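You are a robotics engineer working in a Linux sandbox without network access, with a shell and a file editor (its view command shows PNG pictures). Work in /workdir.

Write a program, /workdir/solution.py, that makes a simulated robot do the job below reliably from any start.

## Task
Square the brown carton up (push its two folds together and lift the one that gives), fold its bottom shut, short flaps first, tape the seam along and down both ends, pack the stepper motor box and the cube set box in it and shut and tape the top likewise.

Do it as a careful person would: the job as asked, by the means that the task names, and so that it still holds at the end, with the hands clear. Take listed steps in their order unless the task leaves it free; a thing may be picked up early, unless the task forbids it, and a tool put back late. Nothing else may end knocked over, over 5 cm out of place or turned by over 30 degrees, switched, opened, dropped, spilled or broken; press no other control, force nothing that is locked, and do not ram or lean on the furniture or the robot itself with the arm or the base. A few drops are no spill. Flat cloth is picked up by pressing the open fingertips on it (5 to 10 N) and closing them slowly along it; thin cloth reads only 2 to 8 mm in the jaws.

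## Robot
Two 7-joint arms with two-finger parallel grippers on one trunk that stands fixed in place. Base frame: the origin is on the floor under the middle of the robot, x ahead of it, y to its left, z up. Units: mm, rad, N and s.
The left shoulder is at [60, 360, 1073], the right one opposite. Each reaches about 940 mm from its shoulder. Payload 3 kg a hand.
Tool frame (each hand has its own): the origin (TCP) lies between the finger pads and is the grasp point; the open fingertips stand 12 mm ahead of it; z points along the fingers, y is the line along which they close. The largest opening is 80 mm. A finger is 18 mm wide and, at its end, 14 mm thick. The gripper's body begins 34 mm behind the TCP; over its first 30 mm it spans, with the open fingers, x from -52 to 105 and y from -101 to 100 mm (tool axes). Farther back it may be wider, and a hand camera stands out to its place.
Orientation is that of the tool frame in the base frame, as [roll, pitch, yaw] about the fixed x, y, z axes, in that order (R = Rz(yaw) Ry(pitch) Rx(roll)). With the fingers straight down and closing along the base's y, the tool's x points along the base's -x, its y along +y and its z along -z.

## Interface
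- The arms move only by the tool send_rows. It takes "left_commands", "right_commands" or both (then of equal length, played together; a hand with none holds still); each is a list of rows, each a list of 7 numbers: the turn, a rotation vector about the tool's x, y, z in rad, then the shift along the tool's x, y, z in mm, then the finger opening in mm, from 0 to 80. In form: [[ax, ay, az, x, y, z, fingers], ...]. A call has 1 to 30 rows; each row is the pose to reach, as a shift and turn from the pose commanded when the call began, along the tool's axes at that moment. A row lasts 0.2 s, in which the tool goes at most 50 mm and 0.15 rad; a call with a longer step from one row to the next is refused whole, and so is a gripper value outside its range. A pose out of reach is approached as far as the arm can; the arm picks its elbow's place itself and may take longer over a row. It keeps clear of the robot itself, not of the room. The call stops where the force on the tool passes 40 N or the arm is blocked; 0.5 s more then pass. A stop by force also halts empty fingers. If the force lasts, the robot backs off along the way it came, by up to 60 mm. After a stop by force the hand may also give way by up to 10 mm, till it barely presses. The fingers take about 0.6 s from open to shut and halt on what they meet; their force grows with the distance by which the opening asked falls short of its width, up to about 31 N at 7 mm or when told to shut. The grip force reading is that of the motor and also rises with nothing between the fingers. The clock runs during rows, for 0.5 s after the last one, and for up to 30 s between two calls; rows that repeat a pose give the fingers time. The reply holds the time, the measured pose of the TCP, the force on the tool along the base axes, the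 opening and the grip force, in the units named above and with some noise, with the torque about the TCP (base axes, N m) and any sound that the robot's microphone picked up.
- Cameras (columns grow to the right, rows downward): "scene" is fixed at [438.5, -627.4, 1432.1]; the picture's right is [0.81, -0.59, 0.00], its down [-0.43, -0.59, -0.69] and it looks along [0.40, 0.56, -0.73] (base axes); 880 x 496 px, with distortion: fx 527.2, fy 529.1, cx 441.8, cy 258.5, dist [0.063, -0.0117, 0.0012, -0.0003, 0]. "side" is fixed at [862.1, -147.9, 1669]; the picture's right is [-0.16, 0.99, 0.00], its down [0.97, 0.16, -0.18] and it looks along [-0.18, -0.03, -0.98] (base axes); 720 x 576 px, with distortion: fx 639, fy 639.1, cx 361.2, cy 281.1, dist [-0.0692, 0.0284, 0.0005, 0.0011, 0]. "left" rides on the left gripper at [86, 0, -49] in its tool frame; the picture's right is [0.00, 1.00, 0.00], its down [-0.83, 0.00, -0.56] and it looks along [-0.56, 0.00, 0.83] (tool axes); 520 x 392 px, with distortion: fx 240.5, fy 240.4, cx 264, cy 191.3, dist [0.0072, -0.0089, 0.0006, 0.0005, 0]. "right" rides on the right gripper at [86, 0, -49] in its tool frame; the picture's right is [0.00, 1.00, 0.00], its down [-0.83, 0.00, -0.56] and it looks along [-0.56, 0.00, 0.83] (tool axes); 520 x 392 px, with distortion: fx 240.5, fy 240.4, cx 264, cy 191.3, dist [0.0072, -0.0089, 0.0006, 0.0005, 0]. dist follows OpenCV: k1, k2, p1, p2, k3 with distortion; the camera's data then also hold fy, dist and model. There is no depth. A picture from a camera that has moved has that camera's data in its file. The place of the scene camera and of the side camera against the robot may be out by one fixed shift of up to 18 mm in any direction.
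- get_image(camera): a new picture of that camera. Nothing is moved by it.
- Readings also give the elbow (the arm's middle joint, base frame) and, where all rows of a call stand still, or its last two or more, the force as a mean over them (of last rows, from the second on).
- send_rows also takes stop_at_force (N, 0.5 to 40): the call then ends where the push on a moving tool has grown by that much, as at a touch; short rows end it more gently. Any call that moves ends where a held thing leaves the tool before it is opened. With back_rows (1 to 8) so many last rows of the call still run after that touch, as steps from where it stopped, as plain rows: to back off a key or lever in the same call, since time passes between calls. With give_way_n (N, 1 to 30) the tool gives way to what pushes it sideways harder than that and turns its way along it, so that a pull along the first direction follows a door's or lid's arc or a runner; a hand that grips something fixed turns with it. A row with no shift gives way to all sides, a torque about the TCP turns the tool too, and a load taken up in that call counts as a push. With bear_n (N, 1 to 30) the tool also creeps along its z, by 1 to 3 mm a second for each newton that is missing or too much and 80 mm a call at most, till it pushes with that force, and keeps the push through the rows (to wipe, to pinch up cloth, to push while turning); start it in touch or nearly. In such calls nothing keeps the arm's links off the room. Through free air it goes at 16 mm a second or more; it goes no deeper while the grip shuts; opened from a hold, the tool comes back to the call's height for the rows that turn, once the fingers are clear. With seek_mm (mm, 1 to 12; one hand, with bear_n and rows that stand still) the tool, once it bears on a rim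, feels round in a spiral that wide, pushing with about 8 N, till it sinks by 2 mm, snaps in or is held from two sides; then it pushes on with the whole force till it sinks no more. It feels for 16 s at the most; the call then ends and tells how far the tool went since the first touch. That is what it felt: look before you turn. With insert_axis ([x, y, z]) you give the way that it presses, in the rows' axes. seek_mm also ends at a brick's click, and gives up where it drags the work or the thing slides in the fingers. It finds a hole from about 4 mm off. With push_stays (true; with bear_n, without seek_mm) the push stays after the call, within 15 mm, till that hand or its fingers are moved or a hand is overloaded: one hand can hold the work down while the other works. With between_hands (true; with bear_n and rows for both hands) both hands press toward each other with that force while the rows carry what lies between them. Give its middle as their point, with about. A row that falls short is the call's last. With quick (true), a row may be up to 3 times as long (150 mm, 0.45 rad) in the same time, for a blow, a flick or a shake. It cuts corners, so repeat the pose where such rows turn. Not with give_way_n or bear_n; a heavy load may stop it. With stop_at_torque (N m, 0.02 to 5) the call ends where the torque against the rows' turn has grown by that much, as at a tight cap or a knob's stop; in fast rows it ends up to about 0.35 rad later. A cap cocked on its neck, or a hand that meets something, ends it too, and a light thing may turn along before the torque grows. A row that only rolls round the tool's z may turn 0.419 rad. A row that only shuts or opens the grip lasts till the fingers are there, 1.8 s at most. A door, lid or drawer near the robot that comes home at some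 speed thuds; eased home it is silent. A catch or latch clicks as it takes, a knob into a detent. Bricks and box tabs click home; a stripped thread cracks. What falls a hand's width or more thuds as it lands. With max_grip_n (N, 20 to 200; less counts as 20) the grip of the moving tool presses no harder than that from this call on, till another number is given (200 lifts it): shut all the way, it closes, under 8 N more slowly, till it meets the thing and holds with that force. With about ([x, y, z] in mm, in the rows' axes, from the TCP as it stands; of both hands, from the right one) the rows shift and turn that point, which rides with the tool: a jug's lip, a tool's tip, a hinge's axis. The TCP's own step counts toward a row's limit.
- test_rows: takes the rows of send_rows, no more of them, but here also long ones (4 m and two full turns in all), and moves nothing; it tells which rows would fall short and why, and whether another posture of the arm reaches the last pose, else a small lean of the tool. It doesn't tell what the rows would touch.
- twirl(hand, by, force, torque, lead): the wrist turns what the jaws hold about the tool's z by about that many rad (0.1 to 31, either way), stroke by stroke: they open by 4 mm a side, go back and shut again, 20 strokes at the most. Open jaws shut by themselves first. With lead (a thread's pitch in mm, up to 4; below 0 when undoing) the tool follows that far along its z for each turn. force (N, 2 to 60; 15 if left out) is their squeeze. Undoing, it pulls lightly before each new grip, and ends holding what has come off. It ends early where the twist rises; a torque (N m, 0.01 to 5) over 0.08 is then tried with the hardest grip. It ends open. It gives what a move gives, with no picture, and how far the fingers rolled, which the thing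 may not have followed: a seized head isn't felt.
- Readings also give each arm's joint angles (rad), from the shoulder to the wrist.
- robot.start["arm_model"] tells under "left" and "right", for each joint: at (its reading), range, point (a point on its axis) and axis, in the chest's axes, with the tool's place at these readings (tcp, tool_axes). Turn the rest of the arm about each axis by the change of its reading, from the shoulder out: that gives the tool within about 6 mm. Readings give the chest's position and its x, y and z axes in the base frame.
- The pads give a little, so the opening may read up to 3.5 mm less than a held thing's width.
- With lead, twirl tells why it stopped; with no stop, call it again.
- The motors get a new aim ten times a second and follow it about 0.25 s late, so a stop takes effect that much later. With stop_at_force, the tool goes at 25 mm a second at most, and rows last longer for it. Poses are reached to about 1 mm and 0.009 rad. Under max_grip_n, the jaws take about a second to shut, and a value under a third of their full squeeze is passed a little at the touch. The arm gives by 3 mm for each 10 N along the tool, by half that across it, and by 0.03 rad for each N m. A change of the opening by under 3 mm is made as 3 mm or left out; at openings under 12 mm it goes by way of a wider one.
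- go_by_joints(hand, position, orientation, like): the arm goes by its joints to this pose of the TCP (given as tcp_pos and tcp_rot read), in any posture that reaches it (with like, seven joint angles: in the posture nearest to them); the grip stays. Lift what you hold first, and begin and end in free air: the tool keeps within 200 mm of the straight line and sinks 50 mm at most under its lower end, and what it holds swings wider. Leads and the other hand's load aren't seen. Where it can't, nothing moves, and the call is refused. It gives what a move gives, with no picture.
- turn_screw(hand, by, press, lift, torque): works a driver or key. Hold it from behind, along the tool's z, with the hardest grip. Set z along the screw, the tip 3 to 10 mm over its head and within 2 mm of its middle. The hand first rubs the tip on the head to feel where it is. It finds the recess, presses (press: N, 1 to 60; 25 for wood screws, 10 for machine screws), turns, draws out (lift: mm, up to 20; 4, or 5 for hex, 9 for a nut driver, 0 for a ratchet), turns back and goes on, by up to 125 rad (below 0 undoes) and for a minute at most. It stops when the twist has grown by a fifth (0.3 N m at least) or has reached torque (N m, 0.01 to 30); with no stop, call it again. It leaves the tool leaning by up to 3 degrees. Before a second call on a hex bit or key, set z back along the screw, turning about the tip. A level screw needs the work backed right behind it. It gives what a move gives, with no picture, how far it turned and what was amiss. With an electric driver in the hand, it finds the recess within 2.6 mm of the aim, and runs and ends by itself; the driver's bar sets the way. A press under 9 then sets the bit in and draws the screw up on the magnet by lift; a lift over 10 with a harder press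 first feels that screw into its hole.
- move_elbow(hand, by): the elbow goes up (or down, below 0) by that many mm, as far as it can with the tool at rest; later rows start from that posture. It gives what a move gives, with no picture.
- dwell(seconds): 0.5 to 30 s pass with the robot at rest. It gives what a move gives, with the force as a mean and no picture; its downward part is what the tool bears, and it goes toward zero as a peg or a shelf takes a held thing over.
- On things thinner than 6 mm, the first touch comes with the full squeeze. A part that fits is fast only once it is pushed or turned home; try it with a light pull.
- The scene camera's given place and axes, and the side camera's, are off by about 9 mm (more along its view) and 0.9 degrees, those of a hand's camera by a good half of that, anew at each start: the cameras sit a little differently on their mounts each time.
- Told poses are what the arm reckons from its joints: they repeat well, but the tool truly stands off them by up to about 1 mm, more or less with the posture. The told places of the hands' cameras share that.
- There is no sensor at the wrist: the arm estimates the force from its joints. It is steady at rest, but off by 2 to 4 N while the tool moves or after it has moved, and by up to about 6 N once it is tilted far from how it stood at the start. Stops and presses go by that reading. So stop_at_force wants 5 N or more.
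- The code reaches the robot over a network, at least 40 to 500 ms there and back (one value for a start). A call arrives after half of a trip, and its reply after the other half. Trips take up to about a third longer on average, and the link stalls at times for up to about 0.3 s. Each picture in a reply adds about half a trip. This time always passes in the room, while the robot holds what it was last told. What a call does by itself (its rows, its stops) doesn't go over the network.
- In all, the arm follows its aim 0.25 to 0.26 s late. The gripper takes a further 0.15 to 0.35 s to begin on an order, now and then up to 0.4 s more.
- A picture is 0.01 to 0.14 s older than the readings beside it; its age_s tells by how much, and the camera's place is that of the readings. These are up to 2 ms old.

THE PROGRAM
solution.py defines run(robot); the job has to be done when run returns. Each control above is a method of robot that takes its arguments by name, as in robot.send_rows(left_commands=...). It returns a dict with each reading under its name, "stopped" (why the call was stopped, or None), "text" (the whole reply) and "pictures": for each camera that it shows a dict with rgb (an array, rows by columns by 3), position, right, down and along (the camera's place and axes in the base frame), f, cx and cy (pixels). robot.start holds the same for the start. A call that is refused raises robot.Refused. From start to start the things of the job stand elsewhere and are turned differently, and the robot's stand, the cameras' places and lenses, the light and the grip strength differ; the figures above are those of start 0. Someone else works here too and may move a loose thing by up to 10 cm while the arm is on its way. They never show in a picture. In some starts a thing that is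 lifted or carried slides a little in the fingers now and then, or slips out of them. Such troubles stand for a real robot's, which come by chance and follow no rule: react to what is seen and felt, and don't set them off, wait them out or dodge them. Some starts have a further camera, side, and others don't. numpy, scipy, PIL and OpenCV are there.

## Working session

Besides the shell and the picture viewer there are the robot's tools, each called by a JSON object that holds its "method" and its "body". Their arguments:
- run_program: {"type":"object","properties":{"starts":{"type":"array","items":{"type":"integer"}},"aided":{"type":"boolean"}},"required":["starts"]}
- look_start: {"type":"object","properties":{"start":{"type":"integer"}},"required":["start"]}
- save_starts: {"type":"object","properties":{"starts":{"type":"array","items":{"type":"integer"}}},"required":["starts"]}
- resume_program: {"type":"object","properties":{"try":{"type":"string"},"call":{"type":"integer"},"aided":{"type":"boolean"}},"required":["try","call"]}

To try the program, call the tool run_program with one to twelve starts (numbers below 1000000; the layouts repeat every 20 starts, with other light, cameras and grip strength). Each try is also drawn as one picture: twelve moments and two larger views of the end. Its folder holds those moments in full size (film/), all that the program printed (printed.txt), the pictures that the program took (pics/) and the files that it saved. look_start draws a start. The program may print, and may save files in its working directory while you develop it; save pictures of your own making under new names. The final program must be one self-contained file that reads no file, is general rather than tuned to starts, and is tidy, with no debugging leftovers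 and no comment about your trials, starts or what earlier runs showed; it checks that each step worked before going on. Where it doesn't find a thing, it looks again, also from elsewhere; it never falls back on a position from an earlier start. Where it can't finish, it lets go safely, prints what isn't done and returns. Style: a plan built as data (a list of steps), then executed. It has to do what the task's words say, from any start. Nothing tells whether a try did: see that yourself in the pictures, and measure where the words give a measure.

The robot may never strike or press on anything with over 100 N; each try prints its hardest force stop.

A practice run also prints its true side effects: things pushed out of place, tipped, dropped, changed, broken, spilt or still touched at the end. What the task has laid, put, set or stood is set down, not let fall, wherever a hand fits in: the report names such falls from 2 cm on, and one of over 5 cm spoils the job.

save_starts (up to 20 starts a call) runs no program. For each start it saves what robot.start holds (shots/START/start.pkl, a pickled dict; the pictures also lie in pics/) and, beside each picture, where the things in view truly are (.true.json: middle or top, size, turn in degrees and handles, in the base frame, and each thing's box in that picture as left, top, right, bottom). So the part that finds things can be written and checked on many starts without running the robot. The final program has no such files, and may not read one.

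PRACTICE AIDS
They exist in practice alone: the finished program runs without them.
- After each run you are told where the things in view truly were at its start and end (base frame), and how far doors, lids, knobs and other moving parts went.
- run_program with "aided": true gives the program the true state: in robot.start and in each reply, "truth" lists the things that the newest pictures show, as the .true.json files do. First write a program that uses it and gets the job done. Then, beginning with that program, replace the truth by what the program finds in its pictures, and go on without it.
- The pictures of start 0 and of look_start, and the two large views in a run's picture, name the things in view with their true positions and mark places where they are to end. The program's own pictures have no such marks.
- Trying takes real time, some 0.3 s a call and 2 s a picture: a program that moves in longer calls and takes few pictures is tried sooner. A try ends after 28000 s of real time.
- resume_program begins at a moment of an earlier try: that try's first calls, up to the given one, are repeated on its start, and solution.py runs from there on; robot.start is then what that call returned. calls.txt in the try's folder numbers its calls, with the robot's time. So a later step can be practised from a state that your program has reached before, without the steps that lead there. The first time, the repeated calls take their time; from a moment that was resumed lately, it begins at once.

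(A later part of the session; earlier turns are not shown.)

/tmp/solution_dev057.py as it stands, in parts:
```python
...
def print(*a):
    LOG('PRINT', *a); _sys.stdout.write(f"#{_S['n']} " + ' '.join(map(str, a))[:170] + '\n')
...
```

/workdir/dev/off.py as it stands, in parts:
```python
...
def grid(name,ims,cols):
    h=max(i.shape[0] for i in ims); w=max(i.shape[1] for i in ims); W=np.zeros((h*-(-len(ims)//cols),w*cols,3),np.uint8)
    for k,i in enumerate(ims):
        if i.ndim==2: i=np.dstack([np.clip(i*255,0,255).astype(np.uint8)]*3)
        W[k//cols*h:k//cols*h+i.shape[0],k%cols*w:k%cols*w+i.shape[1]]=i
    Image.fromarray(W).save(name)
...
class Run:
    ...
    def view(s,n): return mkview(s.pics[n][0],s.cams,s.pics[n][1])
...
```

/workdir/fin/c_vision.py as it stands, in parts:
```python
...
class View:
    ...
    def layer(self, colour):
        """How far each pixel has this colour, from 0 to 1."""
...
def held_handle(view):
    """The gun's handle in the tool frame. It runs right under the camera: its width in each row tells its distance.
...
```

```bash
cd /workdir && cat fin/c_vision.py && cat dev/off.py
```

```text
# ---------------------------------------------------------------- seeing

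CAMERA_PLACE = np.array([86.0, 0.0, -49.0])     # in the tool frame
CAMERA_AXES = np.column_stack([[0, 1, 0], [-0.8262, 0, -0.5634], [-0.5634, 0, 0.8262]])
CARD_TINT = np.array([0.17, -0.19])             # log(red / green), log(blue / green), less the bench's


def looking(eye, target):
    """The tool pose that has its camera at eye and the target in mid picture, fingers down."""
    along = unit(np.subtract(target, eye))
    right = unit(np.cross(along, -Z))
    R = np.column_stack([right, np.cross(along, right), along]) @ CAMERA_AXES.T
    return pose(eye - R @ CAMERA_PLACE, R)


def orbit(target, azimuth, elevation, distance):
    s, c = sin_cos(elevation)
    return looking(target + distance * (heading(azimuth) * c + Z * s), target)


class Camera:
    """What has been learnt of a hand camera: how it sits on its mount, and its colour cast."""

    def __init__(self):
        self.mount = np.eye(4)
        self.bench_tint = None


class View:
    """One picture of a hand camera."""

    def __init__(self, picture, camera, tool, opening):
        self.camera, self.tool, self.layers = camera, tool, {}
        self.lens = np.array([[picture['f'], 0, picture['cx']], [0, picture['fy'], picture['cy']], [0, 0, 1]])
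        self.told = pose(picture['position'], Rotation.from_matrix(
            np.column_stack([picture['right'], picture['down'], picture['along']])).as_matrix())
        rgb = cv2.undistort(picture['rgb'], self.lens, np.array(picture['dist'], float))
        light = np.log(cv2.GaussianBlur(rgb.astype(np.float32), (0, 0), 0.7) + 4)
        self.tint = light[..., [0, 2]] - light[..., [1]]
        self.light = light.mean(2)
        hidden = cv2.dilate(self.mask(placed(tool, finger_shape(opening))), np.ones((27, 27), np.uint8))
        self.usable = np.pad(1 - hidden[5:-5, 5:-5], 5).astype(np.float32)

    def project(self, points):
        T = self.told @ self.camera.mount
        local = (points - T[:3, 3]) @ T[:3, :3] @ self.lens.T
        return local[..., :2] / np.maximum(local[..., 2:], 8.0)

    def mask(self, parts):
        image = np.zeros(self.light.shape, np.uint8)
        for part in parts:
            corners = np.clip(self.project(part), -3000, 3000)
            cv2.fillConvexPoly(image, cv2.convexHull(np.round(corners * 8).astype(np.int32)), 1, shift=3)
        return image

    def layer(self, colour):
        """How far each pixel has this colour, from 0 to 1."""
        if colour not in self.layers:
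            red, blue = np.moveaxis(self.tint - self.camera.bench_tint, 2, 0)
            brown = (red * CARD_TINT[0] + blue * CARD_TINT[1]) / (CARD_TINT @ CARD_TINT)
            off = np.abs(red * CARD_TINT[1] - blue * CARD_TINT[0]) / (CARD_TINT @ CARD_TINT)
            if colour == 'blue':
                share = self.solid((blue - red > 0.65) & (blue > 0.1 - 0.9 * red), blue - red, 0.09)
            elif colour == 'green':
                share = self.solid((red < -0.2) & (blue < 0.1 - 0.9 * red), -red - blue / 2, 0.06)
            else:
                share = {'card': np.where(off < 0.4 + 0.35 * brown, (brown - 0.1) / 0.9, 0),
                         'bench': 2 - np.hypot(red, blue) / 0.04,
                         'red': (red + blue - 0.15) / 0.6 * (red > 0.2),
                         'orange': (-blue - 0.45) / 0.2 * (red > 0.25)}[colour]
            self.layers[colour] = np.clip(share, 0, 1).astype(np.float32)
        return self.layers[colour]

    def solid(self, strong, strength, faint):
        """A box's whole face: its strong colour, the thin rims of it round the white labels, and those."""
        ridges = cv2.morphologyEx(strength.astype(np.float32), cv2.MORPH_TOPHAT, np.ones((7, 7), np.uint8))
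        blobs = (strong | (ridges > faint) & (strength > 1.3 * faint) & (self.light > 3.8)).astype(np.uint8)
        count, labels = cv2.connectedComponents(blobs)
        solid = np.zeros(blobs.shape, np.uint8)
        for label in np.flatnonzero(np.bincount(labels[strong], minlength=count) > 15):
            core = np.argwhere(strong & (labels == label))
            points = np.argwhere(labels == label)
            points = points[np.hypot(*(points - core.mean(0)).T) < 1.2 * np.hypot(*np.ptp(core, axis=0))]
            cv2.fillConvexPoly(solid, cv2.convexHull(points[:, ::-1].astype(np.int32)), 1)
        return cv2.GaussianBlur(solid.astype(np.float32), (0, 0), 0.6)


def sample(image, pixels):
    pixels = pixels.astype(np.float32)
    return cv2.remap(image, pixels[..., 0], pixels[..., 1], cv2.INTER_LINEAR, borderValue=0)


def overlap(parts, views, colour):
    """How well the shape covers the colour and no more: 1 where they agree in all the views."""
    hit = size = spill = rim = 0.0
    for view in views:
        inside = view.mask(parts)
        x, y, w, h = cv2.boundingRect(inside)
        crop = np.s_[max(y - 8, 0):y + h + 8, max(x - 8, 0):x + w + 8]
        inside, usable, share = inside[crop], view.usable[crop], view.layer(colour)[crop]
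        around = (cv2.dilate(inside, np.ones((13, 13), np.uint8)) - inside) * usable
        inside = inside * usable
        hit, size = hit + (share * inside).sum(), size + inside.sum()
        spill, rim = spill + (share * around).sum(), rim + around.sum()
    return hit / (size + 30) - 0.5 * spill / (rim + 30)


def search(shape, guess, doubt, views, colour):
    """Roughly fit the numbers of shape(numbers), one at a time, so that the shape covers the colour."""
    votes = [(2 * view.layer(colour) - 1) * view.usable for view in views]

    def worth(values):
        parts = shape(values)
        return (sum(vote[view.mask(parts) > 0].sum() for view, vote in zip(views, votes))
                - 40 * np.sum(np.abs(values - guess) / doubt))

    numbers = guess
    for scale, loose in ((1, 3), (0.3, 3), (1, None), (0.3, None), (0.1, None)):
        for i in np.flatnonzero(doubt[:loose] > 3):
            steps = np.outer(np.linspace(-2, 2, 9) * doubt[i] * scale, np.eye(len(guess))[i])
            numbers = max(numbers + steps, key=worth)
    return numbers


def outline_matches(parts, view, colour, reach):
    """Points on the shape's outline, each with the nearby edge of the colour along its normal."""
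    starts, ends, shares, normals = [], [], [], []
    corners, first = view.project(np.vstack(parts)), 0
    for part in parts:
        ring = first + cv2.convexHull(corners[first:first + len(part)].astype(np.float32), returnPoints=False)[:, 0]
        first += len(part)
        for i, j in zip(ring, np.roll(ring, -1)):
            edge = corners[j] - corners[i]
            count = int(min(np.hypot(*edge) / 4, 150))
            if count:
                starts, ends = starts + [i] * count, ends + [j] * count
                shares += list((np.arange(count) + 0.5) / count)
                normals += [unit([edge[1], -edge[0]])] * count
    if not starts:
        return None
    blend = np.zeros((len(starts), len(corners)))
    blend[np.arange(len(starts)), starts] = 1 - np.array(shares)
    blend[np.arange(len(starts)), ends] = shares
    pixels, normals = view.project(blend @ np.vstack(parts)), np.array(normals)
    steps = np.arange(-reach - 3, reach + 3.1, 0.5)
    lines = pixels[:, None] + steps[:, None] * normals[:, None]
    inner = sample(view.mask(parts).astype(np.float32), pixels[:, None] + np.array([[2], [4]]) * normals[:, None])
    bell = np.arange(-6, 7) * np.exp(-np.arange(-6, 7) ** 2 / 14)
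    drop = cv2.filter2D(sample(view.layer(colour), lines), -1, -bell[None] / bell[7:].sum())
    drop *= cv2.erode(sample(view.usable, lines), np.ones((1, 13), np.uint8)) > 0.99
    best = 6 + np.argmax((drop * (1 - 0.3 * np.abs(steps) / reach))[:, 6:-6], axis=1)
    before, peak, after = (drop[np.arange(len(best)), best + k] for k in (-1, 0, 1))
    offset = steps[best] + np.clip(0.25 * (after - before) / np.maximum(2 * peak - before - after, 1e-4), -0.5, 0.5)
    shown = (inner.max(1) < 0.3) & (sample(view.usable, pixels[:, None])[:, 0] > 0.99)
    found = shown & (peak > 0.35)
    return blend[found], normals[found], (pixels + offset[:, None] * normals)[found], shown.sum()


def align(shape, guess, doubt, views, colour, reaches=(14, 8, 4, 3)):
    """Fit the numbers of shape(numbers) to the views; doubt is how far each may be out.

    Returns the numbers and the share of the outline that lies on an edge of the colour."""
    numbers = guess = np.array(guess, float)
    for reach in reaches:
        parts = shape(numbers)
        matches = [(view, *m) for view in views for m in [outline_matches(parts, view, colour, reach)] if m]

        def misses(values):
            corners = np.vstack(shape(values))
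            return np.concatenate([((view.project(blend @ corners) - edge) * normals).sum(1)
                                   for view, blend, normals, edge, _ in matches] + [np.zeros(0)])

        def cost(values):
            miss = misses(values)
            return np.r_[miss / (1 + (miss / (reach / 5)) ** 2) ** 0.35, (values - guess) / doubt]

        numbers = least_squares(cost, numbers, x_scale=doubt, max_nfev=15).x
    return numbers, (np.abs(misses(numbers)) < 2).sum() / (sum(m[-1] for m in matches) + 10)


class Map:
    """The bench seen from above, on a grid."""

    STEP = 5.0
    xs, ys = np.arange(330, 1150, STEP), np.arange(-850, 600, STEP)

    @classmethod
    def layers(cls, views, colour, height):
        """For each view the colour at this height, and whether the view shows the place."""
        grid = np.stack(np.broadcast_arrays(cls.xs[:, None], cls.ys[None], height), -1)
        pixels = [view.project(grid) for view in views]
        shown = np.array([sample(view.usable, p) > 0.99 for view, p in zip(views, pixels)])
        return np.array([sample(view.layer(colour), p) for view, p in zip(views, pixels)]) * shown, shown

    @classmethod
    def mean(cls, views, colour, height):
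        shares, shown = cls.layers(views, colour, height)
        return (shares.sum(0) / (shown.sum(0) + 0.2)).astype(np.float32)

    @classmethod
    def places(cls, image, parts, yaws, count=4):
        """The likeliest (x, y, yaw) of these parts' footprint in a map, best first."""
        half = int(np.hypot(*np.vstack(parts)[:, :2].T).max() / cls.STEP) + 6
        found = []
        for yaw in yaws:
            inside = np.zeros((2 * half + 1,) * 2, np.uint8)
            for part in placed(pose([0, 0, 0], turn(Z, yaw)), parts):
                cells = np.round(part[:, 1::-1] / cls.STEP + half).astype(np.int32)
                cv2.fillConvexPoly(inside, cv2.convexHull(cells), 1)
            around = cv2.dilate(inside, np.ones((9, 9), np.uint8)) - inside
            score = cv2.filter2D(image, -1, inside / inside.sum() - 0.6 * around / around.sum(),
                                 borderType=cv2.BORDER_CONSTANT)
            for _ in range(count):
                i, j = np.unravel_index(score.argmax(), score.shape)
                found.append((score[i, j], cls.xs[i], cls.ys[j], yaw))
                cv2.circle(score, (int(j), int(i)), 14, -1, -1)
        chosen = []
        for _, *place in sorted(found, reverse=True):
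            if len(chosen) < count and all(np.hypot(place[0] - p[0], place[1] - p[1]) > 60 for p in chosen):
                chosen.append(place)
        return chosen


def bench_tint(views, height):
    """The commonest pale, warm tint in the space before the robot."""
    grid = np.stack(np.meshgrid(np.arange(560, 1000, 6), np.arange(-550, 350, 6), [height]), -1)[:, :, 0]
    tints = np.vstack([sample(v.tint, v.project(grid))[sample(v.usable, v.project(grid)) > 0.99] for v in views])
    counts, reds, blues = np.histogram2d(*tints.T, bins=(26, 28), range=((-0.09, 0.17), (-0.28, 0.0)))
    i, j = np.unravel_index(cv2.GaussianBlur(counts, (0, 0), 1).argmax(), counts.shape)
    return np.median(tints[np.hypot(*(tints - [reds[i], blues[j]]).T) < 0.04], axis=0)


def bench_edges(views, bench):
    """x of the bench's near edge and y of its left end."""
    top = (Map.mean(views, 'bench', bench) > 0.6).astype(np.uint8)
    top = cv2.morphologyEx(top, cv2.MORPH_OPEN, np.ones((5, 5), np.uint8)).astype(bool)
    columns = top[:, (np.abs(Map.ys) < 300) & top.any(0)]
    near = np.percentile(Map.xs[columns.argmax(0)], 25)
    rows = top[(Map.xs > near) & (Map.xs < near + 280) & top.any(1)]
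    return near, np.median(Map.ys[::-1][rows[:, ::-1].argmax(1)])


def slots_first(carton, views):
    """The flat carton, with its yaw running from the fold nearer to its slots to the other."""
    T = pose([carton.x, carton.y, carton.bench + 11], turn(Z, carton.yaw))
    lines = [carry(T, block(np.arange(u - 9, u + 10, 1.5), np.r_[-105:-50:5, 55:110:5], [0])).reshape(13, -1, 3)
             for u in (-30, 30)]
    contrast = np.zeros(2)
    for view in views:
        pixels = [view.project(line) for line in lines]
        if all(sample(view.usable, p).min() > 0.99 for p in pixels):
            contrast += [np.mean(np.ptp(sample(view.light, p), axis=0)) for p in pixels]
    return carton if contrast[0] >= contrast[1] else replace(carton, yaw=wrap(carton.yaw + 180))


def find_flat_carton(views, bench):
    """The flat carton, roughly placed; or None."""
    def shape(numbers):
        return Carton(bench, *numbers).parts()

    places = Map.places(Map.mean(views, 'card', bench + 8), shape((0, 0, 0)), range(-180, 0, 4), 2)
    place, fit = max((align(shape, p, (30, 30, 10), views, 'card') for p in places), key=lambda f: f[1])
    if fit < 0.3 or overlap(shape(place), views, 'card') < 0.6:
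        return None
    carton = slots_first(Carton(bench, *place), views)
    return Carton(bench, *align(shape, (carton.x, carton.y, carton.yaw), (10, 10, 3), views, 'card', (5, 3))[0])


def calibrate(cameras, views, carton):
    """Fit the cameras' mounts and the bench's height to the flat carton, seen from all round.

    Only then do its slots show for certain which way round it lies; if it is the other, fit again."""
    def shape(numbers):
        for camera, mount in zip(cameras, numbers[4:].reshape(-1, 6)):
            camera.mount = pose(mount[:3], Rotation.from_rotvec(np.radians(mount[3:])).as_matrix())
        return Carton(*numbers[:4]).parts()

    doubt = np.r_[40, 30, 30, 10, np.tile([4, 4, 4, 0.8, 0.8, 0.8], len(cameras))]
    for _ in range(3):
        guess = np.r_[carton.bench, carton.x, carton.y, carton.yaw, np.zeros(6 * len(cameras))]
        numbers, fit = align(shape, guess, doubt, views, 'card', (20, 14, 8, 5, 3, 3))
        shape(numbers)
        carton = slots_first(Carton(*numbers[:4]), views)
        if carton.yaw == numbers[3] and fit > 0.75:
            return carton
    return None


def find_carton(views, expected):
    """The carton, lying or standing as expected but anywhere near and with its folds measured, or None."""
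    def carton(numbers):
        return replace(expected, x=numbers[0], y=numbers[1], yaw=numbers[2], wall=numbers[3],
                       flaps=tuple(numbers[4:]))

    def shape(numbers):
        return carton(numbers).parts()

    upright = expected.roll == expected.pitch == 0
    guess = np.r_[expected.x, expected.y, expected.yaw, expected.wall, expected.flaps]
    doubt = np.r_[40, 40, 15, 40 if expected.roll else 0.5 if expected.other_flaps else 6, [45 if upright else 2] * 4]
    rough = search(shape, guess, doubt, views, 'card')
    free, as_expected = (align(shape, start, np.minimum(doubt, 12), views, 'card', (8, 5, 3))
                         for start in (rough, np.r_[rough[:4], guess[4:]]))
    numbers, fit = free if free[1] > as_expected[1] + 0.03 else as_expected
    return carton(numbers) if fit > 0.55 and overlap(shape(numbers), views, 'card') > 0.65 else None


def carton_shift(carton, views):
    """How far, at its ends, the views show the carton to have been moved."""
    def shape(numbers):
        return replace(carton, x=numbers[0], y=numbers[1], yaw=numbers[2]).parts()

    guess = np.array([carton.x, carton.y, carton.yaw])
    shift = search(shape, guess, np.array([30, 30, 10]), views, 'card') - guess
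    return np.hypot(*shift[:2]) + abs(np.radians(shift[2])) * LENGTH / 2


def tape_shown(carton, views):
    """The share of the far end, the seam and the near end that looks unlike the board on both sides of it."""
    mouth, shares = carton.mouth(), []
    down, along = range(-46, -7, 4), range(-94, 95, 4)
    for xs, zs, out in (([103], down, X), (along, [2], Z), ([-103], down, -X)):
        view = max(views, key=lambda v: unit(v.told[:3, 3] - mouth[:3, 3]) @ mouth[:3, :3] @ out)

        def colour(ys):
            pixels = view.project(np.array([carry(mouth, block(xs, [y], zs)) for y in ys]))
            return np.median(np.dstack([sample(view.tint, pixels), 0.4 * sample(view.light, pixels)]), axis=0)

        board = (colour((-48, -44, -40)) + colour((40, 44, 48))) / 2
        shares.append(np.mean(np.linalg.norm(colour((-16, -12, -8, 8, 12, 16)) - board, axis=1) > 0.05))
    return shares


def refit_box(name, box, views, reaches=(14, 8, 4, 3)):
    """The box fitted from about where it is, and how well it then agrees with the views."""
    def shape(numbers):
        return Box(box.level, *numbers, box.size).parts()

    place, fit = align(shape, (box.x, box.y, box.yaw), (40, 40, 60), views, BOX_COLOUR[name], reaches)
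    return Box(box.level, *place, box.size), (fit + overlap(shape(place), views, BOX_COLOUR[name])) / 2


def find_box(name, views, level, where):
    """The box, on whichever face it rests, at a place for which where(x, y) holds; or None."""
    colour, (a, b, c) = BOX_COLOUR[name], BOX_SIZE[name]
    best, score = None, 0.55
    image = Map.mean(views, colour, level + c * 0.6) * where(Map.xs[:, None], Map.ys[None])
    for x, y, _ in Map.places(image, [CORNERS * 28], [0], 3):
        near = [v for v in views if overlap([CORNERS * 15 + [x, y, level + 20]], [v], colour) > 0.05]
        for size, yaw in itertools.product({(a, b, c), (a, c, b), (b, c, a)} if near else (), (0, 45, 90, 135)):
            box, worth = refit_box(name, Box(level, x, y, yaw, size), near, (20, 10, 5, 3))
            worth += 0.03 * (size == (a, b, c))
            if worth > score and where(box.x, box.y):
                best, score = box, worth
    return best


def refit_gun(gun, views):
    """The gun fitted from about where it is, and how well it then agrees with the views.

    If it lies flat, it stays so; if not, its handle alone is fitted, which shows from all sides."""
    def place(numbers):
        shift = pose(numbers[:3], Rotation.from_rotvec(np.radians(numbers[3:])).as_matrix())
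        return pose(middle) @ shift @ moved(gun, -middle)

    def shape(numbers):
        return placed(place(numbers), red)

    middle = carry(gun, HANDLE_MIDDLE)
    red, loose = (GUN_RED[gun[2, 2] > 0], 0.01) if lies_flat(gun) else ([GUN_HANDLE], 15)
    numbers, fit = align(shape, np.zeros(6), (30, 30, loose, loose, loose, 15), views, 'red', (24, 14, 8, 4, 3))
    parts = shape(numbers)
    return place(numbers), (fit + min(overlap(parts, views, 'red'), overlap(parts[:1], views, 'red'))) / 2


def find_gun(views, bench, least_worth):
    """The pose of the tape gun, or None. It lies on either side or, after a fall, may lean or stand on edge."""
    def fits(rest):
        parts = placed(rest, GUN_RED[rest[2, 2] > 0] if lies_flat(rest) else [GUN_HANDLE])
        image = Map.mean(views, 'red', np.mean([part[:, 2].mean() for part in parts]) + 5)
        return [refit_gun(pose([x, y, 0], turn(Z, yaw)) @ rest, views)
                for x, y, yaw in Map.places(image, parts, range(0, 360 if lies_flat(rest) else 180, 6), 2)]

    def merit(fit):
        """Its nose also has to account for the tape's orange, and it has to touch the bench."""
        gun, worth = fit
        inside = sum((share * view.mask([carry(gun, GUN_NOSE)])).sum() for share, view in zip(orange, views))
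        return worth + 0.25 * lies_flat(gun) + inside / (np.sum(orange) + 50) - abs(gun_bottom(gun) - bench) / 200

    orange = [view.layer('orange') * view.usable for view in views]
    found = [fit for upright in (True, False) for fit in fits(lying_gun(0, 0, 0, bench, upright))]
    gun, worth = max(found, key=lambda fit: fit[1])
    if worth < 0.72 and len(views) > 2:
        ways_round = [pose(HANDLE_MIDDLE, np.diag(signs)) @ pose(-HANDLE_MIDDLE)
                      for signs in CORNERS if signs.prod() > 0]
        for height, slope, roll in itertools.product((25, 70, 115, 160), (-30, 30), (0, 90)):
            rest = pose(Z * (bench + height), turn(Y, slope) @ turn(X, roll)) @ pose(-HANDLE_MIDDLE)
            found += [(handle @ way, worth) for handle, worth in fits(rest) for way in ways_round]
        gun, worth = max(found, key=merit)
    return gun if worth > least_worth else None


def held_handle(view):
    """The gun's handle in the tool frame. It runs right under the camera: its width in each row tells its distance.

    Its end is out of the picture unless it has slid along; if little of it shows, the jaws have it by that end."""
    red = cv2.morphologyEx((view.layer('red') > 0.4).astype(np.uint8), cv2.MORPH_OPEN, np.ones((15, 15), np.uint8))
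    labels, rows = cv2.connectedComponents(red)[1], np.arange(12, 270, 3)
    widths = (labels[rows] == 1 + np.bincount(labels[rows].ravel(), minlength=2)[1:].argmax()).sum(1)
    sharp = (widths > 50) & ((widths < 190) | (rows > 250))
    rays = block([view.lens[0, 2]], rows, [1])[sharp] @ np.linalg.inv(view.lens).T
    back = carry(np.linalg.inv(view.tool) @ view.told @ view.camera.mount,
                 rays * view.lens[0, 0] * HANDLE_WIDTH / widths[sharp, None])
    slide = 0 if widths[0] > 50 and sharp.any() else back[:, 0].max(initial=11) - 103
    slope, z = -0.18, 0
    if slide > -55:
        slope, z = np.polyfit(np.r_[back[:, 0], 0], np.r_[back[:, 2] + HANDLE_HALF_HEIGHT, 0], 1)
    return pose([slide, 0, z + slope * slide], turn(Y, -np.degrees(np.arctan(slope))))


"""offline helpers on the final program's parts"""
import json,glob,pickle,time,sys
from PIL import Image
for f in sorted(glob.glob('/workdir/fin/[abc]_*.py')): exec(open(f).read())
np.set_printoptions(precision=2,suppress=True,linewidth=170)
def loadp(path):
    p=json.load(open(path.replace('.png','.json'))); p['rgb']=np.array(Image.open(path).convert('RGB')); return p
def toolof(p):
    R=np.column_stack([p['right'],p['down'],p['along']])@CAMERA_AXES.T; return pose(np.array(p['position'])-R@CAMERA_PLACE,R)
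def mkview(path,cams,opening=80):
    p=loadp(path); v=View(p,cams['left' if 'left' in path else 'right'],toolof(p),opening); v.rgb=cv2.undistort(p['rgb'],v.lens,np.array(p['dist'])); v.name=path; return v
def draw(v,parts,col=(255,0,255),sc=2,img=None):
    im=cv2.resize(v.rgb,None,fx=sc,fy=sc,interpolation=cv2.INTER_CUBIC) if img is None else img
    for part in parts:
        c=np.clip(v.project(part),-3000,3000); cv2.polylines(im,[cv2.convexHull(np.round(((c+.5)*sc-.5)*8).astype(np.int32))],True,col,1,cv2.LINE_AA,3)
    return im
def grid(name,ims,cols):
    h=max(i.shape[0] for i in ims); w=max(i.shape[1] for i in ims); W=np.zeros((h*-(-len(ims)//cols),w*cols,3),np.uint8)
    for k,i in enumerate(ims):
        if i.ndim==2: i=np.dstack([np.clip(i*255,0,255).astype(np.uint8)]*3)
        W[k//cols*h:k//cols*h+i.shape[0],k%cols*w:k%cols*w+i.shape[1]]=i
    Image.fromarray(W).save(name)
def unpack(v):
    if not isinstance(v,dict): return v
    k=v.get('_')
    if k is None: return {a:unpack(x) for a,x in v.items()}
    if k=='array': return np.array(v['v'])
    if k=='Camera': c=Camera(); vars(c).update(unpack(v['v'])); return c
    x=[unpack(y) for y in v['v']]
    return tuple(x) if k=='tuple' else x if k=='list' else globals()[k](*x)
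class Run:
    def __init__(s,d):
        s.d=d=d if '/' in d else '/workdir/runs/'+d; s.log=json.load(open(d+'/log.json'))
        s.states={x['step']:unpack(x['state']) for x in s.log['states']}; s.cams=s.states[max(s.states)]['cameras']
        fs=[f for f in sorted(glob.glob(d+'/pics/*t.png'),key=lambda f:int(f.split('/')[-1].split('_')[0]))]
        fs=fs[-len(s.log['pics']):]; s.pics={p[0]:(f,p[2],p[3]) for f,p in zip(fs,s.log['pics'])}
        assert all(p[1] in f for f,p in zip(fs,s.log['pics']))
    def view(s,n): return mkview(s.pics[n][0],s.cams,s.pics[n][1])
def final_run(d):
    """cameras of a final-build run, calibrated again from its first pictures"""
    d='/workdir/runs/'+d+'/pics/'; cams={'left':Camera(),'right':Camera()}
    fs=[f for f in sorted(glob.glob(d+'*t.png'),key=lambda f:int(f.split('/')[-1].split('_')[0])) if '/000_' not in f]
    vs=[mkview(f,cams) for f in fs[:2]]
    for c in cams.values(): c.bench_tint=bench_tint([v for v in vs if v.camera is c] or vs,750.)
    rough=find_flat_carton(vs,750.); vs+=[mkview(f,cams) for f in fs[2:12] if int(f.split('/')[-1].split('_')[0])<31]
    c=calibrate(list(cams.values()),vs,rough)
    return cams,c,fs
```

```bash
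cd /workdir && cat tmp/ev.py | head -40; ls -d runs/06[0-9]_* | tr '\n' ' '; for r in 068_start94 068_start91; do python tmp/ev.py $r 2>&1 | head -20; done
```

```text
import sys,re,glob
for f in sorted(sum([glob.glob(f'runs/{r}_start*/log.txt') for r in sys.argv[1:]],[])):
    L=open(f).read().split('\n'); out=[]
    for i,l in enumerate(L):
        m=re.search(r'= go \[([-\d.]+),([-\d.]+),([-\d.]+)\] off \[([-\d.]+),([-\d.]+)\] grip ([\d.]+)',l)
        if m:
            x,z,lean,ox,oz,g=map(float,m.groups())
            if x>120 and z<-20: out.append([f'g{g:.0f}'])
            h=re.search('heard: ([a-z, ]*)',L[i-1]); h=h and h.group(1).strip().replace('rip','*').replace('snap','S').replace(', ','')
            if lean==10 and x==10: out[-1].append(f'[top {z+oz-13.6:+.1f}]')
            elif h and (z<0 or x>96): out[-1].append(f"{'F' if x>0 else 'N'}{z:.0f}"+(f"/{115.2-x:.0f}" if x>0 else f"/l{lean:.0f}" if lean!=88 else '')+h)
        if '= tape_shown' in l: out[-1].append(l.split('tape_shown')[1][:17])
    for o in out: print(f[5:-8],' '.join(o))
```

```bash
cd /workdir && cat > tmp/hb.py <<'E'
exec(open('/workdir/dev/off.py').read())
ims=[]
for r,ns in (('068_start91',(257,260,262,278)),('068_start94',(202,205))):
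    R=Run(r)
    for n in ns:
        try: v=R.view(n)
        except Exception as e: print(r,n,e); continue
        red = cv2.morphologyEx((v.layer('red') > 0.4).astype(np.uint8), cv2.MORPH_OPEN, np.ones((15, 15), np.uint8))
        labels, rows = cv2.connectedComponents(red)[1], np.arange(12, 270, 3)
        widths = (labels[rows] == 1 + np.bincount(labels[rows].ravel(), minlength=2)[1:].argmax()).sum(1)
        H=held_handle(v); print(r,n,H[:3,3],np.degrees(np.arctan2(H[0,2],H[0,0])).round(1),widths[::5])
        im=v.rgb.copy(); cs,_=cv2.findContours(red,cv2.RETR_LIST,cv2.CHAIN_APPROX_NONE); cv2.drawContours(im,cs,-1,(0,255,0),1); ims.append(im)
grid('tmp/m.png',ims,3)
E
python tmp/hb.py
```

```text
068_start91 257 [ 0.  0. -0.] 11.3 [394 390 387 383 377 368 361 354 345 336 330 325 320 314 302 287 273 252]
068_start91 260 [ 0.  0. -0.] 13.0 [395 391 387 384 376 367 360 352 348 342 339 338 337 337 340 343 347 353]
068_start91 262 [ 0.  0. -0.] 13.0 [395 391 387 384 377 368 360 352 347 342 339 337 336 338 341 344 348 354]
068_start91 278 [ 0.  0. -0.] 13.1 [391 387 384 380 377 371 363 356 350 346 343 341 340 341 343 346 351 358]
068_start94 202 [0.   0.   0.59] 10.5 [253 244 235 227 218 208 200 191 181 172 163 154 145 135 127 117 108  99]
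068_start94 205 [0. 0. 0.] 20.3 [396 392 389 385 375 366 358 349 340 331 324 317 309 294 278 257 231 197]
```

View /workdir/tmp/m.png

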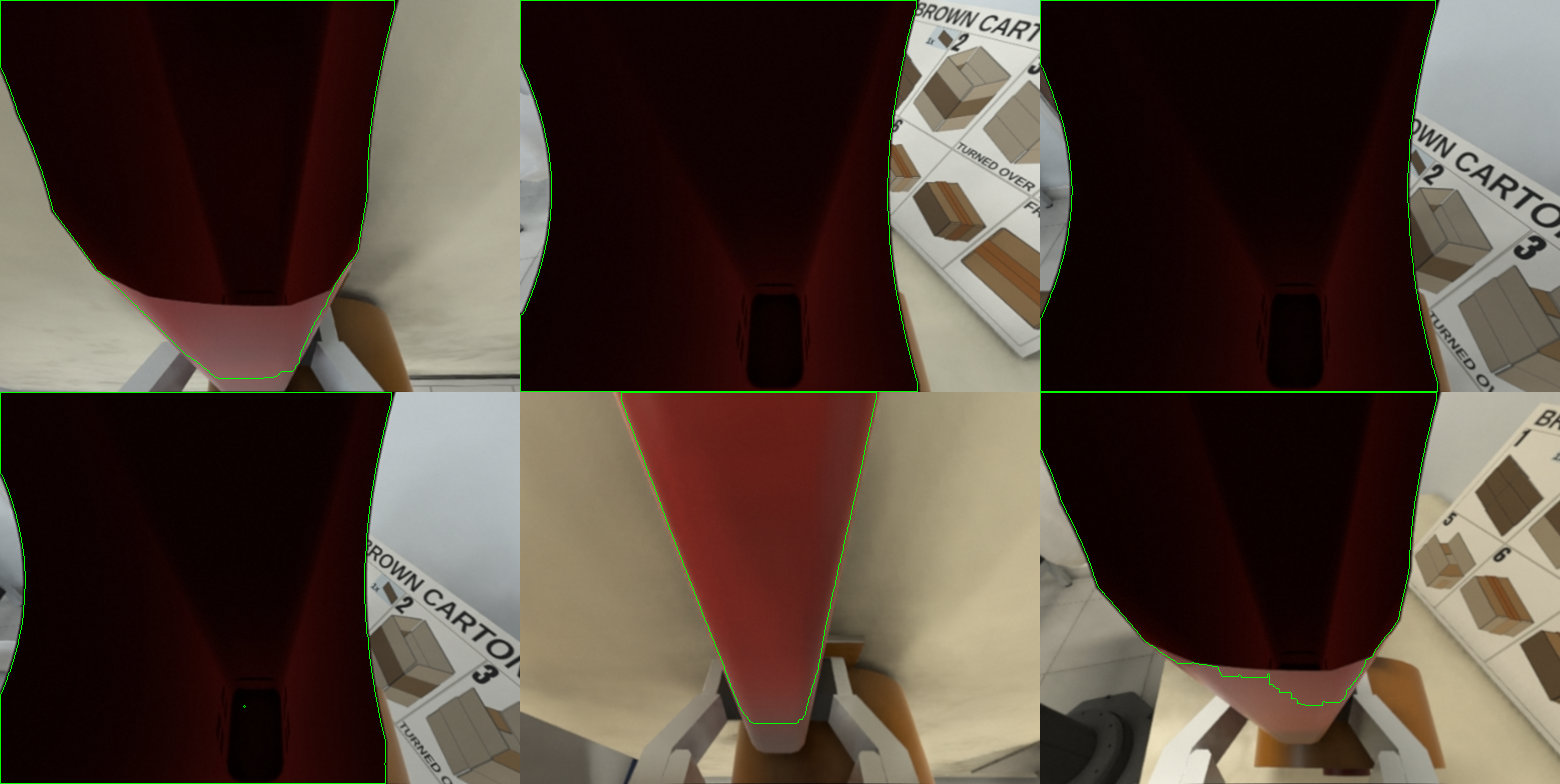

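```bash
cd /workdir && grep -n "held_handle\|inhand" runs/068_start91/log.txt | head -30 | cut -c1-220; echo; grep -n "held_handle\|inhand" runs/068_start94/log.txt | head -12 | cut -c1-220; python tmp/ev.py 068 065 063; grep -n "inhand" -r b.py dev/*.py src/*.py exp/*.py | head -5 | cut -c1-260; grep -n "HANDLE_\|GUN_GRIP\|ROLLER =" fin/b_models.py fin/i_gun.py | head -20
```

```text
192:#177 pic left come_to_carton roll_carton centre_carton  inhand[179.8,-148.3,-80.6] C[686,-75.5,856] y166.0 t90 w87 b(53,94,53,95) S[793,347,765] y180.0 Q[596,347,755] y180.0 G[739,-426,769] y11.0
193:#178 pic right come_to_carton roll_carton centre_carton  inhand[179.8,-148.3,-80.6] C[686,-75.5,856] y166.0 t90 w87 b(53,94,53,95) S[793,347,765] y180.0 Q[596,347,755] y180.0 G[739,-426,769] y11.0
219:#200 pic right take_gun tape  inhand[-45.5,17.7,8.9] C[686,-70,856] y170.0 t90 w87 b(89,94,90,95) S[793,347,765] y180.0 Q[596,347,755] y180.0 G[739,-426,769] y11.0
220:#200 = held_handle T[0,0,-0] y0.0 z-11.9 0.0s
223:#203 pic right check_hold run_tape tape  inhand[-80.4,8.7,3.5] C[686,-70,856] y170.0 t90 w87 b(89,94,90,95) S[793,347,765] y180.0 Q[596,347,755] y180.0 G[717,-281,887] y166.0 t90
224:#203 = held_handle T[-32.5,0,21.9] y0.0 z-12.3 0.0s
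228:#206 pic right check_hold take_gun_away withdraw withdr  inhand[-80.2,8.7,3.1] C[686,-69,856] y170.0 t90 w87 b(53,94,53,95) S[793,347,765] y180.0 Q[596,347,755] y180.0 G[717,-282,887] y165.0 t90
229:#206 = held_handle T[-32.4,0,10.6] y0.0 z-6.5 0.0s
230:#207 pic right check_hold put_gun_back take_gun_away wi  inhand[-80.2,8.7,3.1] C[686,-69,856] y170.0 t90 w87 b(53,94,53,95) S[793,347,765] y180.0 Q[596,347,755] y180.0 G[717,-282,887] y165.0 t90
231:#207 = held_handle T[-32.4,0,10.8] y0.0 z-6.6 0.0s
234:#210 pic right check_hold put_gun_back take_gun_away wi  inhand[-105.5,17.7,24.7] C[686,-69,856] y170.0 t90 w87 b(53,94,-,95) S[793,347,765] y180.0 Q[596,347,755] y180.0 G[767,-421,789] y11.0 t8
235:#210 = held_handle T[-92,0,16.6] y0.0 z-10.2 0.0s
285:#257 pic right take_gun tape  inhand[-45.4,17.8,8.6] C[686,-69,856] y170.0 t90 w87 b(90,94,90,95) S[793,347,765] y180.0 Q[596,347,755] y180.0 G[738,-426,769] y11.0
286:#257 = held_handle T[0,0,-0] y0.0 z-12.0 0.0s
289:#260 pic right check_hold run_tape tape  inhand[-42.8,17.6,17] C[686,-69,856] y170.0 t90 w87 b(90,94,90,95) S[793,347,765] y180.0 Q[596,347,755] y180.0 G[731,-263,920] y77.0 t99
290:#260 = held_handle T[0,0,-0] y0.0 z-12.7 0.0s
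292:#262 pic right check_hold press run_tape tape  inhand[-42.9,17.3,16.8] C[686,-69,856] y170.0 t90 w87 b(90,94,90,95) S[793,347,765] y180.0 Q[596,347,755] y180.0 G[869,-97,1003] y79.0 t98
293:#262 = held_handle T[0,0,-0] y0.0 z-12.7 0.0s
324:#278 pic right check_hold press run_tape tape  inhand[-44.1,18.1,16.5] C[685.5,-68.5,856] y170.0 t90 w87 b(90,94,90,95) S[793,347,765] y180.0 Q[596,347,755] y180.0 G[832,-90,1066] y78.0 t97
325:#278 = held_handle T[0,0,-0] y0.0 z-12.9 0.0s
341:#288 pic right check_hold press run_tape tape  inhand[-46.6,16.4,14.6] C[686,-68,856] y170.0 t90 w87 b(51,94,90,95) S[793,347,765] y180.0 Q[596,347,755] y180.0 G[426,-15,971] y-8.0 t90
342:#288 = held_handle T[0,0,-0] y0.0 z-12.6 0.0s
369:#303 pic right check_hold put_gun_back tape  inhand[-48.4,16.8,14.3] C[692.5,-72,856] y170.0 t90 w92 b(50,94,53,95) S[793,347,765] y180.0 Q[596,347,755] y180.0 G[730,-267,1000] y73.0 t93
370:#303 = held_handle T[0,0,-0] y0.0 z-12.5 0.0s
373:#306 pic right check_hold put_gun_back tape  inhand[-46.9,17.6,17.1] C[692.5,-72,856] y170.0 t90 w92 b(50,94,53,95) S[793,347,765] y180.0 Q[596,347,755] y180.0 G[741,-425,787] y11.0 t7
374:#306 = held_handle T[0,0,-0] y0.0 z-13.8 0.0s

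218:#202 pic right take_gun tape  inhand[-45.8,16.3,8.7] C[684,-80.5,856] y168.0 t90 w87 b(90,94,90,96) S[793,252,765] y180.0 Q[599,252,755] y0.0 G[824,-659,769] y-4.0
219:#202 = held_handle T[0,0,0.1] y0.0 z-10.9 0.0s
222:#205 pic right check_hold run_tape tape  inhand[-42.6,18,16.1] C[684,-81,856] y168.0 t90 w87 b(90,94,90,96) S[793,252,765] y180.0 Q[599,252,755] y0.0 G[722,-276,920] y76.0 t99
223:#205 = held_handle T[0,0,0] y0.0 z-20.0 0.0s
225:#207 pic right check_hold press run_tape tape  inhand[-41,17.5,15.5] C[684,-80.5,856] y168.0 t90 w87 b(90,94,90,96) S[793,252,765] y180.0 Q[599,252,755] y0.0 G[864,-120,1003] y23.0 t90
226:#207 = held_handle T[0,0,0] y0.0 z-19.9 0.0s
251:#220 pic right check_hold press run_tape tape  inhand[-44.4,18.1,16] C[683.5,-80.5,856] y168.0 t90 w87 b(90,94,90,96) S[793,252,765] y180.0 Q[599,252,755] y0.0 G[827,-112,1064] y-112.0 t89
252:#220 = held_handle T[0,0,0] y0.0 z-19.3 0.0s
268:#230 pic right check_hold press run_tape tape  inhand[-46.1,17.2,16.9] C[684,-80.5,856] y168.0 t90 w87 b(90,94,90,96) S[793,252,765] y180.0 Q[599,252,755] y0.0 G[425,-22,971] y-12.0 t90
269:#230 = held_handle T[0,0,0] y0.0 z-18.6 0.0s
292:#243 pic right check_hold put_gun_back tape  inhand[-46.3,18,16.2] C[685,-80.5,856] y168.0 t90 w87 b(90,94,90,96) S[793,252,765] y180.0 Q[599,252,755] y0.0 G[721,-283,1001] y33.0 t90
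293:#243 = held_handle T[0,0,0] y0.0 z-18.4 0.0s
063_start45 g23 F-40/19* F-31/19* F-3/19* [top +2.3] N-6* N-28* N-50* N-50/l35S  (1.00 1.00 1.00)
063_start45 g23 F-50/12* F-40/19S* F-31/19* F-3/19* [top +2.9] N-6* N-28* N-50*S* N-50/l55* N-50/l35S  (1.00 1.00 1.00)
063_start50 g24 F-40/17* F-31/17* F-3/17* [top +2.2] N-6* N-28* N-50* N-50/l35S  (1.00 1.00 1.00)
063_start50 g24 F-50/8* F-40/18S* F-31/18* F-3/18* [top +2.3] N-6* N-28* N-50*S* N-50/l55* N-50/l35S  (1.00 1.00 1.00)
063_start51 g31 F-40/9* F-31/10* F-3/10* [top +0.0] N-6* N-28* N-50* N-50/l35S  (1.00 1.00 1.00)
063_start51 g31 F-50/8* F-40/8S* F-31/9* F-3/10* [top +0.2] N-6* N-28* N-50*S* N-50/l55** N-50/l35S  (1.00 1.00 1.00)
063_start65 g22 F-40/18* F-31/18* F-3/18* [top +1.1] N-6* N-28* N-50* N-50/l35S  (1.00 1.00 1.00)
063_start65 g22 F-50/8* F-50/20* F-31/20S* [top +3.1] N-6* N-28* N-50*S* N-50/l55* N-50/l35S  (1.00 1.00 1.00)
063_start69 g36 F-40/8* F-31/9* F-3/10* [top -0.4] N-6* N-28* N-50* N-50/l35S  (1.00 1.00 1.00)
063_start69 g36 F-50/7* F-40/7S* F-31/8* F-3/8* [top -0.1] N-6* N-28* N-50*S* N-50/l55* N-50/l35*S  (1.00 1.00 1.00)
063_start70 g22 F-40/17* F-31/17* F-3/17* F22/18* [top +3.3] N-6* N-28* N-50* N-50/l35S  (1.00 1.00 1.00)
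063_start70 g22 F-50/10* F-50/16* F-40/18*S* F-31/18* F-3/18* [top +3.5]
063_start70 g22 F-50/9* F-40/18S* F-31/18* F-3/18* [top +2.9] N-6* N-28* N-50*S* N-50/l55* N-50/l35S  (1.00 1.00 1.00)
065_start40 g41 F-42/8* F-28/8* F-3/9* [top -1.5] N-6* N-22* N-40* N-38/l35S  (1.00 1.00 1.00)
065_start40 g40 F-42/8* F-28/9* F-3/9* F22/18* [top -3.3] N-6* N-22* N-40* N-38/l55* N-38/l35S  (1.00 1.00 1.00)
065_start50 g24 F-42/4* F-28/18* F-3/18* [top +2.6] N-6* N-22* N-40* N-38/l35S  (1.00 1.00 1.00)
065_start50 g24 F-42/7* F-28/18* F-3/18* [top +2.1] N-6* N-22* N-40* N-38/l35S  (1.00 1.00 1.00)
065_start56 g43 F-42/8* F-28/8* F-3/8* F22/18* [top -1.9] N-6* N-22* N-40* N-38/l35S  (1.00 1.00 1.00)
065_start56 g43 F-42/7* F-28/7* F-3/7* [top -2.0] N-6* N-22* N-40* N-38/l35S  (1.00 1.00 1.00)
065_start65 g22 F-42/13* F-28/18* [top +1.2] N-6* N-22* N-40* N-38/l35S  (1.00 1.00 1.00)
065_start65 g22 F-42/11* F-3/19* [top +1.8] N-6* N-22* N-40* N-38/l35S  (1.00 1.00 1.00)
065_start69 g36 F-42/8* F-28/8* F-3/9* [top -0.3] N-6* N-22* N-40* N-38/l35S  (1.00 1.00 1.00)
065_start69 g36 F-42/8* F-28/8* F-3/9* [top -0.5] N-6* N-22* N-40* N-38/l35S  (1.00 1.00 1.00)
065_start70 g22 F-42/8* F-28/18* F-3/18* [top +2.8] N-6* N-22* N-40* N-38/l35S  (1.00 1.00 1.00)
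065_start70 g22 F-42/11* F-42/16S* F-42/18S*S* F-28/18S* F-3/18* [top +2.9] N-6* N-22* N-40* N-38/l35S  (1.00 1.00 1.00)
068_start91 g23 [top +0.6] N-6* N-22* N-40* N-38/l35S  (1.00 1.00 1.00)  (1.00 1.00 1.00)
068_start94 g20 F22/18* [top +1.0] N-6* N-22* N-40* N-38/l35S  (0.30 1.00 1.00)  (0.10 1.00 1.00)
dev/wrap.py:28:                g = s.truth.get('red tape gun'); inhand = ' inhand' + _f(carry(np.linalg.inv(job.arms.at('right')), g['centre'])) if g and job.arms.opening('right') < 30 else ''
dev/wrap.py:29:                LOG('pic', kw['camera'], who, inhand, _true(rep.get('truth') or [])); s.pics.append((_S['n'], kw['camera'], job.arms.opening(kw['camera']), rep.get('truth')))
fin/b_models.py:9:ROLLER = np.array([141.5, -50.5, 0.0])      # in the gun's frame, whose x runs from handle to nose
fin/b_models.py:11:HANDLE_WIDTH, HANDLE_HALF_HEIGHT = 20.5, 12.5
fin/b_models.py:106:HANDLE_MIDDLE = np.array([-87.5, -17.5, 0.0])
fin/b_models.py:107:GUN_HANDLE = HANDLE_MIDDLE + np.vstack([CORNERS * (63.5, 10, 13), CORNERS * (63.5, 7, 16)])
fin/i_gun.py:3:GUN_GRIP = pose([-46, -17, 0], leaning(-X, 10))     # in the gun's frame
fin/i_gun.py:87:    tops = roll + 35 * lies_flat(job.gun) * inward, carry(job.gun, HANDLE_MIDDLE) + 8 * Z
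fin/i_gun.py:153:        if job.reaches(right=place @ GUN_GRIP):
```

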